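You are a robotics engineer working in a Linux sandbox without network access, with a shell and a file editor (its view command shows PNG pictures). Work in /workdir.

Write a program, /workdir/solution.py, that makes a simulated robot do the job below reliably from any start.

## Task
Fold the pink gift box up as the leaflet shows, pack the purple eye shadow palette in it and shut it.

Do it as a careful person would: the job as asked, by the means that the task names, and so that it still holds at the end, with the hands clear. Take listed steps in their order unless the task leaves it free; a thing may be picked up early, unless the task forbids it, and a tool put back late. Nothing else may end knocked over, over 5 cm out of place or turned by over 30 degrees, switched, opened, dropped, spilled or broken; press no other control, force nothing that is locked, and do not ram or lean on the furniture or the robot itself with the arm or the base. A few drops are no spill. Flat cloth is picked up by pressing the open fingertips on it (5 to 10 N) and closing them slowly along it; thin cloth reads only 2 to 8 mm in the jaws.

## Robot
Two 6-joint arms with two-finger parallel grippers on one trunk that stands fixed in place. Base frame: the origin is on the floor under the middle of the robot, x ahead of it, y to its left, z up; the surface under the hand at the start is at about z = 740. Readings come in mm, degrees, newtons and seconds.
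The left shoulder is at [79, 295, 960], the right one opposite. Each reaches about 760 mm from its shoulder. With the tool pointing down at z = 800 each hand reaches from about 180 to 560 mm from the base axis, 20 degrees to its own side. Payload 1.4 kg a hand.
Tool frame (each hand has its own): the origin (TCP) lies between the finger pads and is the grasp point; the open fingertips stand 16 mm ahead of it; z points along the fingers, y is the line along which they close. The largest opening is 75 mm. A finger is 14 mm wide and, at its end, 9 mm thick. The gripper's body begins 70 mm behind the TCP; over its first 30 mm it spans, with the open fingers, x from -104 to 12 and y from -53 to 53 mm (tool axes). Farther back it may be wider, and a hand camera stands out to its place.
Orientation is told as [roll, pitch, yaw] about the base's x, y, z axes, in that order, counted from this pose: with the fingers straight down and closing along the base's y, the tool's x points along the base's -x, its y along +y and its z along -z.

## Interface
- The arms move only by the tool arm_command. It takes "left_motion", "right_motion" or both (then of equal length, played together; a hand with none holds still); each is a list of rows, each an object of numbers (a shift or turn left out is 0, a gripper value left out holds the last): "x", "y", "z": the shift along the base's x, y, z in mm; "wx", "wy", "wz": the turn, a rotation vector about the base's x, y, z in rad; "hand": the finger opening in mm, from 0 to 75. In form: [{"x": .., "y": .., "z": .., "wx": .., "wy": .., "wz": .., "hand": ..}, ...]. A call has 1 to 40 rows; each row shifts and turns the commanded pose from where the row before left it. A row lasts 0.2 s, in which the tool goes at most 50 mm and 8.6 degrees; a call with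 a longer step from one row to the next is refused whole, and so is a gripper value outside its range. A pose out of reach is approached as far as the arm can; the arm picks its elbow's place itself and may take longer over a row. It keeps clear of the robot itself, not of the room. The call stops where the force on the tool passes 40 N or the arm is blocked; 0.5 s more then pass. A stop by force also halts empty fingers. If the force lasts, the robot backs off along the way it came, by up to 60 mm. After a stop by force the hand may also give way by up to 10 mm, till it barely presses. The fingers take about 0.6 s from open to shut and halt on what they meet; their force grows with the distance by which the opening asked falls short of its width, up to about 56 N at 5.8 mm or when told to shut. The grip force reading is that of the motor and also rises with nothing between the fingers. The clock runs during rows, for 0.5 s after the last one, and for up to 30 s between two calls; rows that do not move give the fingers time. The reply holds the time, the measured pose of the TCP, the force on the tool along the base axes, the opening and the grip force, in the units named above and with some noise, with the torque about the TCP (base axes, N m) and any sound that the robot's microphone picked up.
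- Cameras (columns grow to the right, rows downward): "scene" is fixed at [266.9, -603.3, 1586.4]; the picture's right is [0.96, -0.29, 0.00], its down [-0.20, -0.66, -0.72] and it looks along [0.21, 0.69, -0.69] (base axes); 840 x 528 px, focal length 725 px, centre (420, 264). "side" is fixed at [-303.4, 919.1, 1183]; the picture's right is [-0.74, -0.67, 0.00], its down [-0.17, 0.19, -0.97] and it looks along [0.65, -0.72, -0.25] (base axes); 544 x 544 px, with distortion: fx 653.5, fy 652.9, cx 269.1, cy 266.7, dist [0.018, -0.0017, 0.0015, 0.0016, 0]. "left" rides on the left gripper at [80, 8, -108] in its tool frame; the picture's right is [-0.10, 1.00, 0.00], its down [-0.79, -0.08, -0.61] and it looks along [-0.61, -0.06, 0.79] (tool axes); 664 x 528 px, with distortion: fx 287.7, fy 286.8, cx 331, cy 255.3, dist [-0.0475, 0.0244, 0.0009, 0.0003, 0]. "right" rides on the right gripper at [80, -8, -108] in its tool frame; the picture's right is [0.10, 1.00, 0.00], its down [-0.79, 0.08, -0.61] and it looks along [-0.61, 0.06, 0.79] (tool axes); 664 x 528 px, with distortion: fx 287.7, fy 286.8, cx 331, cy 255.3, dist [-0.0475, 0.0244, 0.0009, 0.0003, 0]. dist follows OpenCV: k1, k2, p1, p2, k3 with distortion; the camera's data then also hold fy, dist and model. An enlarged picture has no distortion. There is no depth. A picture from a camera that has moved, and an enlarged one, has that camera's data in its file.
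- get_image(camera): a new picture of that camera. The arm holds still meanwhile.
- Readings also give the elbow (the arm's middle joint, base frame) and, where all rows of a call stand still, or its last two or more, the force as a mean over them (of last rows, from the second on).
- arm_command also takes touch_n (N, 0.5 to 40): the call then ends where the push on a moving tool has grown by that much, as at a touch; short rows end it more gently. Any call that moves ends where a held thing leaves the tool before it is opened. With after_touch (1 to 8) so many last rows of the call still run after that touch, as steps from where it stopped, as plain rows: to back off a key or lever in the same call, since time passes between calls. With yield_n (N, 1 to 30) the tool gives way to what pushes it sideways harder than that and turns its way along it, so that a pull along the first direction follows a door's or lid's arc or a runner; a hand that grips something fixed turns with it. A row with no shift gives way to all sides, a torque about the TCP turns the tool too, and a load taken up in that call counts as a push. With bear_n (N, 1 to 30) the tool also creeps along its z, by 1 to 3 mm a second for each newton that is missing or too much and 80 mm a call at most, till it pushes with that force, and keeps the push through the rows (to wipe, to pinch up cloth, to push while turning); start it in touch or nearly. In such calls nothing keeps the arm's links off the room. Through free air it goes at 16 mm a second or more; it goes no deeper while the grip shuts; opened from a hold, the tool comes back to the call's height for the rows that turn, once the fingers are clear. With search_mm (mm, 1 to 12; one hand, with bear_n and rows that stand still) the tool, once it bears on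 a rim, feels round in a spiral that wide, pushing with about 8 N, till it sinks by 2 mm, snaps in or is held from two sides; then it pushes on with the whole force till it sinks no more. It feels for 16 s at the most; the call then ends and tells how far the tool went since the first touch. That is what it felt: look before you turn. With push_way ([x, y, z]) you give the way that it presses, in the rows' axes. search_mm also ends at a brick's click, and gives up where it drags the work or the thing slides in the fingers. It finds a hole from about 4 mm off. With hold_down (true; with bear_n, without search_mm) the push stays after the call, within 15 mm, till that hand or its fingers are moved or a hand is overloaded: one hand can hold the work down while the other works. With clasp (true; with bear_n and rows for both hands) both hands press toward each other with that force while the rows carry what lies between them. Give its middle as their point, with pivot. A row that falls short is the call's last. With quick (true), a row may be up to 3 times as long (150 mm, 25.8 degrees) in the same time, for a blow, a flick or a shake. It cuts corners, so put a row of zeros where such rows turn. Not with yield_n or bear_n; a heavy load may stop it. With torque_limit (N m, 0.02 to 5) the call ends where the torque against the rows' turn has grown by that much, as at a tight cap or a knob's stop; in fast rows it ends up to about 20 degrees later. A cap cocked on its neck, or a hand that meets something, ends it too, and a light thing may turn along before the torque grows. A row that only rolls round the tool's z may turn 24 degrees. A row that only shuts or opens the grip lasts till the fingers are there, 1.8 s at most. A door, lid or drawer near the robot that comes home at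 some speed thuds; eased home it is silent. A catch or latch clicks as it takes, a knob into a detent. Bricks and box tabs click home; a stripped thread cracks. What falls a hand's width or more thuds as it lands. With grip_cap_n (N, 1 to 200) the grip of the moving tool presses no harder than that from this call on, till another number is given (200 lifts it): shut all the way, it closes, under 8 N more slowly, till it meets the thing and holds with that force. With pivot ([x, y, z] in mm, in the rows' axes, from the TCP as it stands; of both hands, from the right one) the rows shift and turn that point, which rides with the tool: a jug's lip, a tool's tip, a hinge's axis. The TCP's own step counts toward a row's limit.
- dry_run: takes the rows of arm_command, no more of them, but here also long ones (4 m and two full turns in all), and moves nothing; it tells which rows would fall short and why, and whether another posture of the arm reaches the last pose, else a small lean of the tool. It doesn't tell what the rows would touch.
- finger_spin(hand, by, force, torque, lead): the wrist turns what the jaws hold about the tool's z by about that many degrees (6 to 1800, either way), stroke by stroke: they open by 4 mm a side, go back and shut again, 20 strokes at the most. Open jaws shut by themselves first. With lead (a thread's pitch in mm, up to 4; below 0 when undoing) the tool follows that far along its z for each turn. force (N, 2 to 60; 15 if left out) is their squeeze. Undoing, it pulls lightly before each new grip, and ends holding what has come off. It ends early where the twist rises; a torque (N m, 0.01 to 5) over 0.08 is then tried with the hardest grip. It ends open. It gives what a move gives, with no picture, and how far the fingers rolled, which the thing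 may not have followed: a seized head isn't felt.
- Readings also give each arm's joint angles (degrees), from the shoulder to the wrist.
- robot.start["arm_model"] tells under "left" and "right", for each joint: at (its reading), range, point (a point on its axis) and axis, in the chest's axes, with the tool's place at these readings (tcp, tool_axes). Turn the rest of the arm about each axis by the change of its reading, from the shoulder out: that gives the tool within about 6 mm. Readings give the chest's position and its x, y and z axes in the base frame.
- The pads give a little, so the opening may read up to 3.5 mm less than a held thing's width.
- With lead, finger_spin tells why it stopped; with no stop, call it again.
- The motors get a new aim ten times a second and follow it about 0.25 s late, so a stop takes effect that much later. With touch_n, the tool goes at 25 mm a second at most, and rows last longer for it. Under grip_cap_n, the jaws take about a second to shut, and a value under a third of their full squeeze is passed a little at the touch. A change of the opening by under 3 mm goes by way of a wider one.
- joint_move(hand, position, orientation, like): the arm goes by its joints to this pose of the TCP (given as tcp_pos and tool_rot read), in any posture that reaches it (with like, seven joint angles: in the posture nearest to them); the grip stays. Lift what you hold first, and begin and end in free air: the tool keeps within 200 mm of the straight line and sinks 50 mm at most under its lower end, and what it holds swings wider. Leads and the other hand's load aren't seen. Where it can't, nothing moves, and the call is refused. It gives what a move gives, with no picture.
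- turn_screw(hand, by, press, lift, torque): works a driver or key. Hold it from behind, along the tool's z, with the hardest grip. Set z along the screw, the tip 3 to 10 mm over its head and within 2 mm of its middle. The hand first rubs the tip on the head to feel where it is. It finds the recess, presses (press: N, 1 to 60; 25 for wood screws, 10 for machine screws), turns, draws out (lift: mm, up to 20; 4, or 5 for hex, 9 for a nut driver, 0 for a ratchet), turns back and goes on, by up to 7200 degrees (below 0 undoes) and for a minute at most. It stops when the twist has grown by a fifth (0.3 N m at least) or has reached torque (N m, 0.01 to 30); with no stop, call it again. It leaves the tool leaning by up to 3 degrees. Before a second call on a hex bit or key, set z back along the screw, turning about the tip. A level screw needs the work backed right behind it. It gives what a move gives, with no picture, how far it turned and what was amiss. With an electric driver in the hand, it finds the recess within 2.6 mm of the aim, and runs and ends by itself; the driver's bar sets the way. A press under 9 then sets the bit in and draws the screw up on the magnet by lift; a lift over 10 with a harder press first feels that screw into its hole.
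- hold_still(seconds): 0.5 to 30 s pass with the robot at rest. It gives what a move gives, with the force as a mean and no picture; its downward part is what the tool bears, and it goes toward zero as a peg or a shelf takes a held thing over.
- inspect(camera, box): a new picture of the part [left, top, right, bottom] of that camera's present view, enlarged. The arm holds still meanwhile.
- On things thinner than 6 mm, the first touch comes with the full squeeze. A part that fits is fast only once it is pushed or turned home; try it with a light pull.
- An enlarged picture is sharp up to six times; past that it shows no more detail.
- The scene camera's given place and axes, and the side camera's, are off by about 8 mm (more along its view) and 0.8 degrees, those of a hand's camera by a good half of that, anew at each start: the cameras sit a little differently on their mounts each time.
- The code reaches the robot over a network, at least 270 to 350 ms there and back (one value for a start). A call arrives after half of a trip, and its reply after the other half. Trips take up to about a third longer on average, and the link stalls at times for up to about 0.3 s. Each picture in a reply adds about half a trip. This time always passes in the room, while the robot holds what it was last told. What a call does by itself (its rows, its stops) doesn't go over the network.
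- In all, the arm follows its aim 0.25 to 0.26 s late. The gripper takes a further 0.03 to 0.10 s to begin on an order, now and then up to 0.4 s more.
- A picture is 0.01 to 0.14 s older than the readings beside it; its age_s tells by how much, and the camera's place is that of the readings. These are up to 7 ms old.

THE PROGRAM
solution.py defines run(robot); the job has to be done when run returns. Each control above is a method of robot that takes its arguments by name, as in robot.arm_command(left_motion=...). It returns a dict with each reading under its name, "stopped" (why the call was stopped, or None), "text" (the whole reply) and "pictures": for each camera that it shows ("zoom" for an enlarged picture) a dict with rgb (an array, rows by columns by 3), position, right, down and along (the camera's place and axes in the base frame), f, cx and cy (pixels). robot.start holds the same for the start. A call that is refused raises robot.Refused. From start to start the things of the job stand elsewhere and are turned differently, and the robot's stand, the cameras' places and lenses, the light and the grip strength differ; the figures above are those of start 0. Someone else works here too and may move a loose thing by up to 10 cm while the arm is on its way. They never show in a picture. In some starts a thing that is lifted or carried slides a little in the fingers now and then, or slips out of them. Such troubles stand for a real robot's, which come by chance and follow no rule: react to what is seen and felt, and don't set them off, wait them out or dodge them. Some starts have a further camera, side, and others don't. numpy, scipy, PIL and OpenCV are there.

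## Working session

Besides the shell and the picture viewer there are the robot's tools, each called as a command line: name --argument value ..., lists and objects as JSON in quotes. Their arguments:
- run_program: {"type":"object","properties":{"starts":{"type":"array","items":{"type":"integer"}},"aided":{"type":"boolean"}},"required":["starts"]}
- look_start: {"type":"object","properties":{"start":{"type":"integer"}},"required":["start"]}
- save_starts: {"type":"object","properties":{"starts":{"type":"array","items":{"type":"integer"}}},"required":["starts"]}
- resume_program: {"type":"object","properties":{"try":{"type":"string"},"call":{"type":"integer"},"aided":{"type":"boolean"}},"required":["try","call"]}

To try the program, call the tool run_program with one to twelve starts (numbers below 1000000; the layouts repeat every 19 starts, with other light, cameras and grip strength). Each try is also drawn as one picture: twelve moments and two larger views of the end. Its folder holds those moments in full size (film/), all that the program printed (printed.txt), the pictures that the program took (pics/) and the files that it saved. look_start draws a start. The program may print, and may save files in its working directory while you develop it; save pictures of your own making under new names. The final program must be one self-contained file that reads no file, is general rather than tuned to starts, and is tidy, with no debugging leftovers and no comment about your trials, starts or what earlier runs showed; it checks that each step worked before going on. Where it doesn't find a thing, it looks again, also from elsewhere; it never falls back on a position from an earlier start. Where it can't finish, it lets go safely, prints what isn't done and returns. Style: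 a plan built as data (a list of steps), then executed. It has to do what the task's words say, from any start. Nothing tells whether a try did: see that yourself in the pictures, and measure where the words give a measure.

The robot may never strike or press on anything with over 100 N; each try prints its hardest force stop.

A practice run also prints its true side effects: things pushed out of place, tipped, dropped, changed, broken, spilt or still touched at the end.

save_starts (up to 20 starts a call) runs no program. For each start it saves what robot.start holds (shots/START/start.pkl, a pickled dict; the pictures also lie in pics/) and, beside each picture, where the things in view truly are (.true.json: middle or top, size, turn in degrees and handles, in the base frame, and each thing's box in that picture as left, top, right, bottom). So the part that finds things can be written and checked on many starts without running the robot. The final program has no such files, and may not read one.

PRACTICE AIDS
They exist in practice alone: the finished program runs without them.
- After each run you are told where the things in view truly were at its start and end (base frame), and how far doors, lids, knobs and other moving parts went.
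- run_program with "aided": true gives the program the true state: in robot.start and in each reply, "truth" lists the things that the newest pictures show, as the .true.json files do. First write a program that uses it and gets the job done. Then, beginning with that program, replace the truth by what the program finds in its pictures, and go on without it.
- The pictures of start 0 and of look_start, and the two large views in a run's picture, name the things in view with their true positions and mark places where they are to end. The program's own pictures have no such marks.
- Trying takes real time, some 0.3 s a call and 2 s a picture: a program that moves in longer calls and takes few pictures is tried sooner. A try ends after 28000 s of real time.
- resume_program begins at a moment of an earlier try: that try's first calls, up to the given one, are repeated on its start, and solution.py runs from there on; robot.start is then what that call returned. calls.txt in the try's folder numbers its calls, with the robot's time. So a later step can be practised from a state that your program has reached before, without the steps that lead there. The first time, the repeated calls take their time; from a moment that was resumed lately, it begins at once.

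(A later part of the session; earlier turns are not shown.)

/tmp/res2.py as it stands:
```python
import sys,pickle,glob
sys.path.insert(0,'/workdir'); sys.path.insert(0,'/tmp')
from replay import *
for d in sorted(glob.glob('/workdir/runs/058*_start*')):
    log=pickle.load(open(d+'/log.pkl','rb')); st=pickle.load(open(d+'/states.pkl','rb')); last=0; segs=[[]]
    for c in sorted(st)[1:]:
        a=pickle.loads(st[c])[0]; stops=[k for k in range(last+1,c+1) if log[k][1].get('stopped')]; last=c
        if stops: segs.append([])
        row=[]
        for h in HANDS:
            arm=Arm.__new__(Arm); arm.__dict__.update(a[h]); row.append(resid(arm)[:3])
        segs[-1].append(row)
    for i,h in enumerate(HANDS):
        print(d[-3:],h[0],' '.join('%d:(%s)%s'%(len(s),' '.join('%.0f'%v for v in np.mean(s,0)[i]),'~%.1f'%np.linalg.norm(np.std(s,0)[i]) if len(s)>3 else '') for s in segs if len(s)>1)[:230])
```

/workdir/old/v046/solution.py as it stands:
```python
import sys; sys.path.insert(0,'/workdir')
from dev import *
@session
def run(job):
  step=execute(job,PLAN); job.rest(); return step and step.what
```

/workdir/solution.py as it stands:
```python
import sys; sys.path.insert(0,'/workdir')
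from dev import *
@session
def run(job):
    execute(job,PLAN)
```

```bash
cd /workdir; for d in runs/058_*; do echo "$(basename $d | cut -c10-) $(grep -o 'step .*\|move \[' $d/say.txt | sed 's/ None//; s/step //; s/the //g' | cut -c1-18 | uniq -c | awk '$1>1{n=$1; $1=""; printf "%s:%s;",$0,n}')"; done; python /tmp/res2.py 2>&1 | head -0; sed -i 's/05\[457\]/058/' /tmp/res2.py; python /tmp/res2.py; grep -h -B1 -A3 "do not hold" runs/058_*/say.txt | cut -c1-160
```

```text
171  slide blank to mid:2; fold first side up:3; fold right side up:4; lift inner wall:2; roll front wall ov:2; crease left wing:3; crease right wing:3; crease flap:3;
172  slide blank to mid:2; fold first side up:4; fold left side up:2; lift inner wall:2; roll front wall ov:2; crease left wing:3; crease right wing:3; crease flap:3;
173  slide blank to mid:2; fold first side up:5; fold left side up:3; roll front wall ov:2; crease left wing:4; crease right wing:3; crease flap:2;
174  fold first side up:3; fold left side up:3; lift inner wall:2; roll front wall ov:2; crease left wing:4; crease right wing:2; crease flap:3;
175  fold first side up:3; fold left side up:3; lift inner wall:2; roll front wall ov:2; crease left wing:3; crease right wing:2; crease flap:3;
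176  put palette aside:2; fold first side up:3; fold left side up:3; lift inner wall:2; roll front wall ov:4; crease left wing:3; crease right wing:3; crease flap:3;
177  put palette aside:6;
178  slide blank to mid:2; fold first side up:3; move [:2; fold right side up:3; lift inner wall:2; roll front wall ov:4; crease left wing:3; crease right wing:3; crease flap:3;
179  slide blank to mid:2; put palette aside:2; fold first side up:3; move [:3; fold right side up:3; roll front wall ov:2; crease left wing:3; crease right wing:2; crease flap:3;
180  fold first side up:3; move [:2; fold left side up:3; lift inner wall:2; roll front wall ov:2; crease left wing:4; crease right wing:3; crease flap:3;
181  slide blank to mid:2; fold first side up:3; fold right side up:3; lift inner wall:2; roll front wall ov:2; crease left wing:3; crease right wing:2; crease flap:3; pack palette:2;
182  fold first side up:3; fold left side up:3; lift inner wall:2; roll front wall ov:2; crease left wing:3; crease right wing:3; crease flap:3; pack palette:2;
171 l 6:(0 -0 1)~1.0 19:(0 -0 0)~1.1 2:(-0 0 0) 4:(-0 1 1)~1.1 10:(0 -0 0)~1.0
171 r 6:(0 0 0)~1.0 19:(0 0 0)~1.0 2:(-0 0 1) 4:(0 0 0)~0.4 10:(0 0 0)~0.9
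172 l 26:(0 0 0)~0.9 16:(0 -0 0)~1.0
172 r 26:(-0 -0 0)~1.0 16:(-1 0 0)~0.8
173 l 6:(0 0 0)~1.0 16:(-0 -0 0)~1.3 2:(0 1 -0) 3:(-1 0 0) 11:(0 -0 -0)~1.2
173 r 6:(-0 0 -0)~1.0 16:(-0 0 0)~1.0 2:(-0 0 0) 3:(0 0 -0) 11:(0 0 -0)~0.8
174 l 5:(-0 0 0)~0.7 18:(0 0 0)~0.9 2:(-0 0 -0) 2:(-1 -0 1) 3:(-1 0 0) 11:(-0 -0 0)~1.1
174 r 5:(0 0 0)~1.0 18:(0 0 0)~0.9 2:(-0 0 -0) 2:(1 -0 0) 3:(-0 0 -0) 11:(0 1 0)~1.1
175 l 22:(0 0 0)~1.1 2:(-0 -1 -1) 3:(-0 0 1) 11:(0 -0 0)~1.0
175 r 22:(-0 0 0)~0.8 2:(-1 0 0) 3:(-0 0 0) 11:(0 1 0)~1.0
176 l 3:(0 -0 1) 21:(0 -0 0)~1.4 2:(-0 0 -1) 2:(0 -0 0) 4:(-0 1 0)~1.3 10:(0 -0 0)~1.0
176 r 3:(-0 -0 -0) 21:(-0 0 1)~1.5 2:(-0 1 -0) 2:(-1 0 1) 4:(0 0 -0)~0.3 10:(0 0 0)~0.9
177 l 9:(-0 -0 0)~0.5
177 r 9:(-0 0 0)~0.9
178 l 20:(-0 0 -0)~0.7 5:(0 -0 -0)~0.6 2:(0 0 0) 2:(1 -0 0) 3:(-1 -0 0) 10:(-0 -0 0)~0.8
178 r 20:(-0 -0 -0)~0.9 5:(-0 0 0)~0.5 2:(-1 0 0) 2:(-0 1 0) 3:(0 0 0) 10:(-0 -0 -0)~0.6
179 l 7:(-0 -0 -0)~0.8 18:(0 0 -0)~1.0 6:(-0 0 0)~1.0 11:(-0 -0 -0)~0.9
179 r 7:(0 0 1)~0.8 18:(-0 -0 0)~1.2 6:(-1 -0 0)~0.7 11:(-0 0 0)~0.8
180 l 24:(-0 -0 0)~0.8 2:(0 0 0) 2:(-1 -0 1) 2:(1 -0 0) 11:(-0 -0 0)~0.8
180 r 24:(-0 0 0)~0.9 2:(0 1 0) 2:(-0 0 -0) 2:(0 0 -0) 11:(-0 0 1)~0.6
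181 l 6:(-0 0 0)~0.9 8:(-0 -0 -0)~0.9 10:(-0 0 0)~1.0 6:(-0 1 -0)~0.9 9:(0 -0 -0)~1.4 3:(-0 0 -1)
181 r 6:(-1 -0 0)~1.6 8:(-0 -0 0)~0.6 10:(-0 0 0)~1.3 6:(-0 0 1)~0.4 9:(-0 0 1)~1.2 3:(-0 0 1)
182 l 22:(-0 0 0)~0.6 2:(-0 0 -0) 4:(-1 -0 -0)~0.8 9:(-0 -0 -0)~1.0 3:(-1 -0 -0)
182 r 22:(-0 0 0)~0.8 2:(-0 0 1) 4:(0 -0 -0)~0.3 9:(-0 0 0)~0.9 3:(-0 0 0)
   82 grip [1. 2. 5.] tilt 10 F [ 1. -0. -2.] w 53.3 g 21 
83 TROUBLE the fingers do not hold the palette
   FIT 89 t=184 q 0.99 [379. 103.  39.] err [0.5 0.7 0. ] 
   PAL [ 232. -191.  172.] true [ 233. -197.  173.] 749.0
91 step put the palette aside
--
   511 grip [1. 2. 1.] tilt -0 F [0. 0. 1.] w 53.0 g 23 
512 TROUBLE the fingers do not hold the palette
   FIT 518 t=1452 q 0.98 [376.  48.  -5.] err [0.6 2.5 0.3] 
   PAL [ 527. -118.  101.] true [ 523. -123.  -76.] 749.0
520 step pack the palette
--
   467 grip [-1. -0.  3.] tilt 10 F [ 0. -0. -0.] w 53.1 g 21 
468 TROUBLE the fingers do not hold the palette
   FIT 474 t=1395 q 0.98 [379.  52.  -4.] err [ 1.   2.4 -0. ] 
   PAL [ 514. -120.    3.] true [ 512. -125. -178.] 749.0
476 step pack the palette
```

```bash
cd /workdir && ls && wc -l *.py && cat build.py
```

```text
__pycache__
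build.py
core.py
dev.py
feas.py
ghost.py
hands.py
job.py
lab.py
labjob.py
mont.py
old
pics
resume.txt
runs
see.py
shots
skills.py
solution.py
start0
stub.py
track.py
vdata.py
vdata2.py
vis.py
xlib.py
    19 build.py
   347 core.py
   101 dev.py
    23 feas.py
    36 ghost.py
   208 hands.py
   171 job.py
   141 lab.py
    12 labjob.py
    17 mont.py
   150 see.py
   522 skills.py
     5 solution.py
     5 stub.py
   211 track.py
    26 vdata.py
     9 vdata2.py
   222 vis.py
    74 xlib.py
  2299 total
"""Joins the modules into one file: python build.py [target]"""
import re,sys,ast
HEAD='''"""Folds the pink gift box, packs the purple eye shadow palette in it and shuts it.

The work is the list of steps in PLAN, at the end of this file. Each step is tried till the
hands' cameras show that it is done. Lengths are in mm, angles in degrees, forces in newtons;
a pose is a 4 x 4 matrix, a place is (x, y, heading) on the table.
"""
'''
TITLES={'core':None,'vis':'The box and how it looks in a picture','track':'Finding the box and the palette in pictures','see':'Looking','hands':'Moving the hands','skills':'Folding and packing','job':'The plan'}
out=HEAD
for name,title in TITLES.items():
    lines=[l for l in open('/workdir/%s.py'%name).read().split('\n') if not re.match(r'from \w+ import \*|\s*(self|job)\.show\(|\s*def show\(',l)]
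    text='\n'.join(lines).strip('\n')
    out+=(text if title is None else '\n\n\n# ---- %s ----\n\n'%title+text)
out=re.sub(r'\n{4,}','\n\n\n',out)+'\n'
ast.parse(out); assert '.show(' not in out
open(sys.argv[1] if len(sys.argv)>1 else '/workdir/solution.py','w').write(out)
print(len(out.split('\n')),'lines')
```

```bash
cd /workdir && cat /tmp/sv.py && diff old/ctx16/track.py track.py
```

```text
import sys,pickle,glob,json
sys.path.insert(0,'/workdir')
from job import *
np.set_printoptions(suppress=True,precision=1,linewidth=200)
bad=0;n=0
for d in sorted(glob.glob('/workdir/shots/*')):
    st=pickle.load(open(d+'/start.pkl','rb')); f=glob.glob(d+'/pics/*scene.true.json')
    if not f: continue
    J=json.load(open(f[0])); J=J if isinstance(J,list) else next(v for v in J.values() if isinstance(v,list))
    t=[x for x in J if 'palette' in x['name']]
    if not t: continue
    p=TableView(View(st['pictures']['scene'])).find_palette(); n+=1
    c=t[0].get('centre') or t[0].get('middle')
    if p is None or np.linalg.norm(p[:2]-c[:2])>45: bad+=1; print(d,p,c)
print(bad,n)
169c169
<         table = (magenta < 0.1) & (warmth > 0.05) & (peak > 70)
---
>         table = (magenta < 0.1) & (warmth > 0.05) & (peak > max(70, 0.55 * np.percentile(peak, 97)))
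```

```bash
cd /workdir && export OMP_NUM_THREADS=1 && mkdir -p /tmp/oldm && cp core.py vis.py see.py hands.py skills.py job.py /tmp/oldm/ && cp old/ctx16/track.py /tmp/oldm/ && sed "s#sys.path.insert(0,'/workdir')#sys.path.insert(0,'/tmp/oldm')#" /tmp/sv.py > /tmp/sv_old.py && (cd /tmp && python /tmp/sv_old.py; python /tmp/sv.py)
```

```text
/workdir/shots/13 None [438.0, -26.0, 749.0]
/workdir/shots/14 None [325.0, -142.0, 749.0]
/workdir/shots/15 None [258.0, -57.0, 749.0]
/workdir/shots/16 None [445.0, -50.0, 749.0]
/workdir/shots/7 None [352.0, -36.0, 749.0]
/workdir/shots/9 None [440.0, -57.0, 749.0]
6 19
/workdir/shots/13 None [438.0, -26.0, 749.0]
/workdir/shots/14 None [325.0, -142.0, 749.0]
/workdir/shots/15 None [258.0, -57.0, 749.0]
/workdir/shots/16 None [445.0, -50.0, 749.0]
/workdir/shots/7 None [352.0, -36.0, 749.0]
/workdir/shots/9 None [440.0, -57.0, 749.0]
6 19
```

```bash
cd /workdir && cat track.py see.py
```

```text
from vis import *

CELL, AREA, WORKPLACE = 4, (0, -400, 900, 600), (290, -240, 640, 160)
LEAST_ANGLE, MOST_ANGLE = -6, 103
PALETTE = vec(48, 27, 18)
PALETTE_CORNERS = PALETTE * [(x, y, z) for x in (-1, 1) for y in (-1, 1) for z in (0, 1)]


def from_above(view, layer, z=TABLE + 2):
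    """A layer of a picture as it lies on a level plane."""
    x, y = np.meshgrid(np.arange(AREA[0], AREA[2], CELL), np.arange(AREA[1], AREA[3], CELL))
    P = apply(inv(view.pose), np.dstack([x, y, 0 * x + z]))
    return np.float32(sample(np.float32(layer), view.project(P)) * (P[..., 2] > 20))


def rim_of(place, half):
    """Points around a rectangle that lies at a place."""
    return apply(flat(place), [(x * half[0], y * half[1], 0) for x, y in product((-1, 0, 1), repeat=2)])[:, :2]


def match(plan, outlines, size):
    """How well a shape, with nothing like it around it, fits at each cell of a plan."""
    shape = np.zeros((2 * size + 1, 2 * size + 1), np.uint8)
    for outline in np.int32((outlines / CELL + size) * 16):
        cv2.fillConvexPoly(shape, outline, 1, shift=4)
    ring = cv2.dilate(shape, np.ones((7, 7))) - shape
    return cv2.matchTemplate(np.pad(plan, size), np.float32((shape - 0.7 * ring) / shape.sum()), cv2.TM_CCORR)


def summit(scores):
    _, best, _, cell = cv2.minMaxLoc(scores)
    return best, vec(*cell) * CELL + AREA[:2]


def climb(merit, place, sizes, centre=(0, 0, 0)):
    """Shifts a place, and turns it about a centre, in ever finer steps while its merit grows."""
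    best = merit(place)
    for size in sizes:
        for _ in range(12):
            sway = np.radians(0.5) * apply(rz(place[2] - 90), centre)
            steps = size * np.array([(1, 0, 0), (0, 1, 0), (sway[0], sway[1], 0.5)])
            score, moved = max(((merit(p), p) for p in np.r_[place + steps, place - steps]), key=first)
            if score <= best:
                break
            best, place = score, moved
    return best, place


def search_table(views, angles, count=1):
    """The likeliest places on the table of the box folded so, each with a score up to 1."""
    plans, found = [from_above(view, view.pink) for view in views], []
    corners = (CORNERS @ frames(angles).transpose(0, 2, 1))[..., :3] - MIDDLE
    for yaw in range(0, 360, 5):
        P, scores = apply(rz(yaw), corners), 0
        for view, plan in zip(views, plans):
            eye = view.pose[:3, 3] - (*CENTRE, TABLE)
            scores = scores + match(plan, eye[:2] + (P[..., :2] - eye[:2]) * eye[2] / (eye[2] - P[..., 2:]), 70)
        score, middle = summit(scores / len(views))
        found.append((score, vec(*middle - apply(rz(yaw), MIDDLE)[:2], wrap(yaw))))
    peaks = [f for i, f in enumerate(found) if f[0] >= max(found[i - 1][0], found[(i + 1) % len(found)][0])]
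    return sorted(peaks, key=first, reverse=True)[:count]


def slide(views, place, angles):
    """Moves the box over the table while its drawing gets more like the pictures."""
    F = frames(angles)
    return climb(lambda p: sum(view.likeness(flat(p) @ F) for view in views), place, (12, 5, 2), MIDDLE)


def curled(curl):
    """How the two creases of the top strip share the inner wall's turn."""
    top = np.interp(curl, (0, 20, 62, 125, 180), (0, 5, 53, 57, 88))
    return {"top": top, "inner": curl - top}


def swing(views, place, angles, expected, moved):
    """Tries the creases at other angles; those that were not worked on need strong evidence to change."""
    B, angles = flat(place), dict(angles)

    def merit(option):
        F = B @ frames({**angles, **option})
        doubt = sum(min(abs(a - expected[n]), 12) * (0.1 if n in moved else 15) for n, a in option.items())
        return sum(view.likeness(F) for view in views) - doubt

    def choose(options):
        kept = [{name: source[name] for name in options[0]} for source in (angles, expected)]
        angles.update(max(kept + options, key=merit))

    def choose_pair(option, coarse):
        likeliest = sorted(coarse, key=lambda pair: merit(option(*pair)))[-5:]
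        choose([option(a + i, b + j) for a, b in likeliest for i, j in product((-3, -1.5, 0, 1.5, 3), (-5, -2.5, 0, 2.5, 5))])

    if "front" in moved:
        choose_pair(lambda front, curl: {"front": front, **curled(curl)}, product(range(0, 97, 5), range(0, 181, 9)))
    if "lid" in moved:
        choose_pair(lambda back, lid: {"back": back, "lid": lid}, product(range(0, 97, 6), range(0, 97, 8)))
    for name in sorted(HINGES, key=lambda n: n not in moved):
        if name == "inner":
            choose([curled(curl) for curl in range(0, 185, 3)])
        elif name != "top":
            choose([{name: a} for a in range(LEAST_ANGLE, MOST_ANGLE, 3 if name in moved else 6)])
    return angles


def refine(views, place, angles, moved):
    """Fits the place, and the angles of the creases that have been bent, to the pictures' edges."""
    eyes = [inv(view.pose) for view in views]
    loose = [name for name in HINGES if name != "top" and (name in moved or angles[name])]

    def state(x):
        return place + x[:3], {**angles, **{name: angles[name] + change for name, change in zip(loose, x[3:])}}

    def model(x):
        shifted, turned = state(x)
        F, nods = flat(shifted) @ frames(turned), x[3 + len(loose):].reshape(-1, 2)
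        return [twist(np.r_[0, 0, 0, nod, 0]) @ eye @ F for eye, nod in zip(eyes, nods)]

    spread = np.r_[4, 4, 2, [3 if name in moved else 1.5 for name in loose], [0.05] * 2 * len(views)]
    return state(fit(views, model, spread, (7, 4, 3))[0])


def silhouette(view, outlines):
    """The pixels that convex pieces cover, given by their corners in the base frame."""
    drawn = np.zeros(view.pink.shape, np.uint8)
    for corners in np.clip(view.project(apply(inv(view.pose), outlines)), -9999, 9999):
        cv2.fillConvexPoly(drawn, cv2.convexHull(np.int32(corners * 16)), 1, shift=4)
    return drawn


def agreement(views, place, angles):
    """The share of the box's drawing and of the pink around it in which the two agree."""
    F, both, either = flat(place) @ frames(angles), 0, 1
    for view in views:
        drawn = silhouette(view, ((CORNERS + (0, 0, CARD / 2, 0)) @ F.transpose(0, 2, 1))[..., :3])
        near = cv2.dilate(drawn, np.ones((int(view.f[0] / 10),) * 2))
        both += ((view.pink > 0.5) & (drawn > 0)).sum()
        either += np.where(drawn, np.abs(view.pink) > 0.5, (view.pink > 0.5) & (near > 0)).sum()
    return both / either


def track(views, place, expected, moved):
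    """How well the box can be fitted to the pictures from a guess, with its place and angles."""
    angles = expected
    for _ in range(3):
        place = slide(views, place, angles)[1]
        before, angles = angles, swing(views, place, angles, expected, moved)
        if max(abs(angles[name] - before[name]) for name in HINGES) < 10:
            break
    place, angles = refine(views, place, angles, moved)
    return agreement(views, place, angles), place, angles


def align(view, place, spread, reaches):
    """The correction of a camera's pose that a picture of the flat blank asks for, with its covariance."""
    F = inv(view.pose) @ flat(place) @ frames({})
    x, covariance, miss = fit([view], lambda x: [inv(twist(x)) @ F], np.repeat(spread, 3), reaches, inner=False)
    good = len(miss) > 50 and np.mean(np.minimum(miss ** 2, 4)) < 0.5
    return (twist(x), covariance) if good else (None, None)


class TableView:
    """What a wide picture shows of the palette and of the bare table, by colours measured against the table's."""

    def __init__(self, view, into_box=False):
        self.view = view
        plans = [from_above(view, layer) for layer in (view.magenta, view.warmth, view.light, view.peak)]
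        (left, right), (low, high) = (np.reshape(WORKPLACE, (2, 2)) - AREA[:2]).T // CELL
        magenta, warmth, light, peak = (plan[low:high, left:right] for plan in plans)
        table = (magenta < 0.1) & (warmth > 0.05) & (peak > max(70, 0.55 * np.percentile(peak, 97)))
        self.sees_table = table.sum() > 50
        usual = [np.median(layer[table]) if self.sees_table else 0 for layer in (magenta, warmth, light)]
        magenta, warmth, light = view.magenta - usual[0], view.warmth - usual[1], view.light - usual[2]
        self.purple = ramp(magenta, 0.12, 0.25) * ramp(warmth, 0.1, 0.02) * ramp(warmth, -0.34, -0.27)
        self.purple *= ramp(light + 2 * warmth, -0.6, -0.8) * ramp(light, -0.25, -0.45) * ramp(view.peak, 15, 30)
        wood = (np.abs(magenta) < 0.1) & (np.abs(warmth) < 0.11)
        self.ground = (wood & (np.abs(light) < 0.6)) | ((view.pink > 0) & (light > -0.5))
        self.shadow = wood & (light > -1.3) & (light < 0)
        self.coloured = (magenta > 0.1) & (view.peak > 50)
        if into_box:
            self.purple *= ramp(warmth, -0.02, -0.1)
            self.shadow |= (view.pink > 0) & (warmth > -0.04)

    def covered(self, place, floor=0):
        return silhouette(self.view, [apply(flat(place) @ shift(z=floor), PALETTE_CORNERS)])

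    def find_palette(self, known=None):
        """The place of a dark purple block with table or card around it; where it was last seen, less evidence will do."""
        plan, found = from_above(self.view, self.purple - 0.5 * self.ground, TABLE + PALETTE[2]), []
        for yaw in range(0, 180, 10):
            score, middle = summit(match(plan, apply(rz(yaw), [PALETTE_CORNERS[[0, 2, 6, 4]]])[..., :2], 20))
            found.append((score, vec(*middle, yaw)))
        mask = cv2.GaussianBlur(self.purple, (0, 0), 1) - 0.3
        place = climb(lambda p: mask[self.covered(p) > 0].sum(), max(found, key=first)[1], (6, 3, 1))[1]
        inside = self.covered(place)
        if not self.sees_table or inside.sum() < 200:
            return None
        around = cv2.dilate(inside, np.ones((int(np.sqrt(inside.sum()) / 2) + 3,) * 2)) > inside
        least = 0.25 if known is not None and np.linalg.norm((place - known)[:2]) < 20 else 0.42
        return place if self.purple[inside > 0].mean() > least and (self.ground | self.shadow)[around].mean() > 0.5 else None

    def palette_share(self, place):
        """How much of a palette that lay in the box at this place shows purple."""
        inside = self.covered(place, CARD) > 0
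        return self.purple[inside].sum() / max(1, inside.sum())

    def room(self, palette):
        """Plans of the distance to anything but bare table, and to anything beyond the workplace that may be tall."""
        bare = self.ground | (cv2.dilate(self.covered(palette), np.ones((15, 15))) > 0)
        free, low = (cv2.medianBlur(np.uint8(from_above(self.view, mask) > 0.5), 5) for mask in (bare, bare | self.coloured))
        low[:, :int(CENTRE[0] + 100 - AREA[0]) // CELL] = 1
        return [CELL * cv2.distanceTransform(plan, cv2.DIST_L2, 5) for plan in (free, low)]
from track import *

FINGER_ENDS = np.array([(x, y, 0) for x in (-7, 7) for y in (-8, 8)])
ZOOM = {"left": (370, 294), "right": (265, 211)}
PICTURE = vec(664, 528)


class Eyes:
    """What is known of the box and the palette, and the ways to find it out."""

    def __init__(self, body):
        self.robot, self.arms = body.robot, body.arms
        self.box = self.palette = self.doubted = self.room = None
        self.angles, self.moved = dict.fromkeys(HINGES, 0.0), set()
        self.fix = {hand: np.eye(4) for hand in HANDS}
        self.shots, self.touches = [], []

    def base(self):
        return flat(self.box)

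    def middle(self):
        return apply(self.base(), MIDDLE)[:2]

    def curl(self):
        """How far the inner wall is turned against the front wall."""
        return self.angles["top"] + self.angles["inner"]

    def palette_in_box(self):
        return self.angles["back"] > 30 and np.linalg.norm((self.palette - self.box)[:2]) < 55

    def camera(self, hand):
        return self.arms[hand].pose() @ self.arms[hand].camera()

    def view(self, camera):
        view = View(self.robot.get_image(camera=camera)["pictures"][camera])
        if camera in HANDS:
            view.pose = self.camera(camera)
        return view

    def close_view(self, hand):
        """An enlarged picture of the box from a hand's camera."""
        lens, size, pose = self.robot.start["pictures"][hand], vec(*ZOOM[hand]), self.camera(hand)
        P = apply(inv(pose) @ self.base(), (CORNERS @ frames(self.angles).transpose(0, 2, 1))[..., :3].reshape(-1, 3))
        uv = lens["f"] * P[:, :2] / np.maximum(P[:, 2:], 1) + (lens["cx"], lens["cy"])
        corner = np.clip((uv.min(0) + uv.max(0) - size) / 2, 0, PICTURE - size).round()
        box = [int(side) for side in np.r_[corner, corner + size]]
        view = View(self.robot.inspect(camera=hand, box=box)["pictures"]["zoom"])
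        view.pose = pose @ self.fix[hand]
        return view

    def find_blank(self, cameras=("scene", "left", "right")):
        """Finds the flat blank anywhere on the table."""
        found = []
        for camera in cameras:
            found += search_table([self.view(camera)], self.angles)
            if found[-1][0] > 0.9:
                break
        score, place = max(found, key=first)
        if score > 0.7:
            self.box = place
        return score > 0.7

    def find_box(self):
        """Follows the box from where it was; failing that, searches the table for it."""
        views = [self.close_view(hand) for hand in HANDS]
        fits = [track(views, self.box, self.angles, self.moved)]
        self.show("fit", views, fits[0])
        if fits[0][0] < 0.92:
            fits.append(track(views, fits[0][1], self.angles, HINGES))
        if max(map(first, fits)) < 0.88:
            wide = [self.view(hand) for hand in HANDS]
            guesses = [track(wide, place, self.angles, self.moved) for _, place in search_table(wide, self.angles, 3)]
            known, self.box = self.box, max(guesses, key=first)[1]
            fits.append(track([self.close_view(hand) for hand in HANDS], self.box, self.angles, self.moved))
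            self.box = known
        quality, place, angles = max(fits, key=first)
        if quality > 0.75:
            self.box, self.angles, self.moved = vec(*place[:2], wrap(place[2])), angles, set()
        return quality > 0.75

    def find_palette(self):
        """Finds the palette in the box or on the table, and notes where the table is free."""
        for camera in ("right", "scene", "left"):
            table = TableView(self.view(camera))
            in_box = camera == "right" and self.angles["back"] > 30 and table.palette_share(self.box) > 0.25
            place = self.box.copy() if in_box else table.find_palette(self.palette)
            if place is not None:
                self.palette, self.room = place, table.room(place)
                return True
        return False

    def palette_below(self, hand):
        """The palette's place as a hand over it sees it. If glare hides it, two looks from afar that agree will do."""
        seen = TableView(self.view(hand), self.palette_in_box()).find_palette(self.palette)
        if seen is None and self.doubted is not None and np.linalg.norm((self.palette - self.doubted)[:2]) < 8:
            seen = self.palette
        self.doubted = self.palette if seen is None else None
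        return seen

    def room_for(self, place):
        """How much room the palette, and the hand that holds it, would have at a place."""
        distances = []
        for plan, half in zip(self.room, (PALETTE[:2] + (0, 8), (100, 40))):
            x, y = np.int32((rim_of(place, half) - AREA[:2]) / CELL).T
            distances.append(plan[y.clip(0, plan.shape[0] - 1), x.clip(0, plan.shape[1] - 1)].min())
        return min(distances[0], 10 + 2 * distances[1])

    def finger_room(self, place):
        """How far the box's standing parts stay from open fingers that take the palette at a place."""
        P = np.einsum("nij,nj->ni", (inv(flat(place)) @ self.base() @ frames(self.angles))[RIM_PANEL], RIM)
        return (np.abs(P[P[:, 2] > 8, :2]) - (50, 52)).max(1).min(initial=99)

    def survey(self, hand, view):
        """Measures the hand camera's pose over the flat blank and keeps it for the calibration."""
        arm, place = self.arms[hand], slide([view], self.box, self.angles)[1]
        correction, covariance = align(view, place, (15.0, 4.0), (40, 30, 15, 8, 4, 3))
        if correction is not None:
            weight = np.linalg.inv(np.linalg.cholesky(covariance + np.diag(np.repeat((0.5, 0.15), 3) ** 2)))
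            self.shots.append((hand, arm.q.copy(), arm.levers(arm.q)[1], inv(flat(place)) @ view.pose @ correction, weight))

    def calibrate(self):
        """Fits the errors of both arms to the surveyed camera poses and the touches; returns what each still misses."""
        arms, guess = self.arms, self.box

        def split(x):
            return {h: CAL_MEAN + CAL_SPREAD * part for h, part in zip(HANDS, np.split(x[3:], 2))}, guess + x[:3] * (20, 20, 5)

        def misses(x):
            cal, box = split(x)
            seen = [weight @ untwist(inv(flat(box) @ pose) @ arms[h].true_pose(q, load, cal[h]) @ arms[h].camera(cal[h]))
                    for h, q, load, pose, weight in self.shots]
            felt = [[2 * (apply(arms[h].true_pose(q, load, cal[h]), FINGER_ENDS)[:, 2].min() - TABLE - CARD)]
                    for h, q, load in self.touches]
            return seen + felt

        start = np.concatenate([np.zeros(3)] + [(arms[h].cal - CAL_MEAN) / CAL_SPREAD for h in HANDS])
        x = least_squares(lambda x: np.concatenate(misses(x) + [x]), start, max_nfev=6).x
        cal, self.box = split(x)
        for hand in HANDS:
            arms[hand].recalibrate(cal[hand])
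        return np.array([np.linalg.norm(miss) for miss in misses(x)])

    def fix_cameras(self):
        """Takes out what error is left of the resting cameras' poses."""
        for hand in HANDS:
            correction = align(self.close_view(hand), self.box, (1.0, 0.3), (15, 8, 4, 3))[0]
            if correction is not None:
                self.fix[hand] = self.fix[hand] @ correction

    def show(self, *a): pass
```

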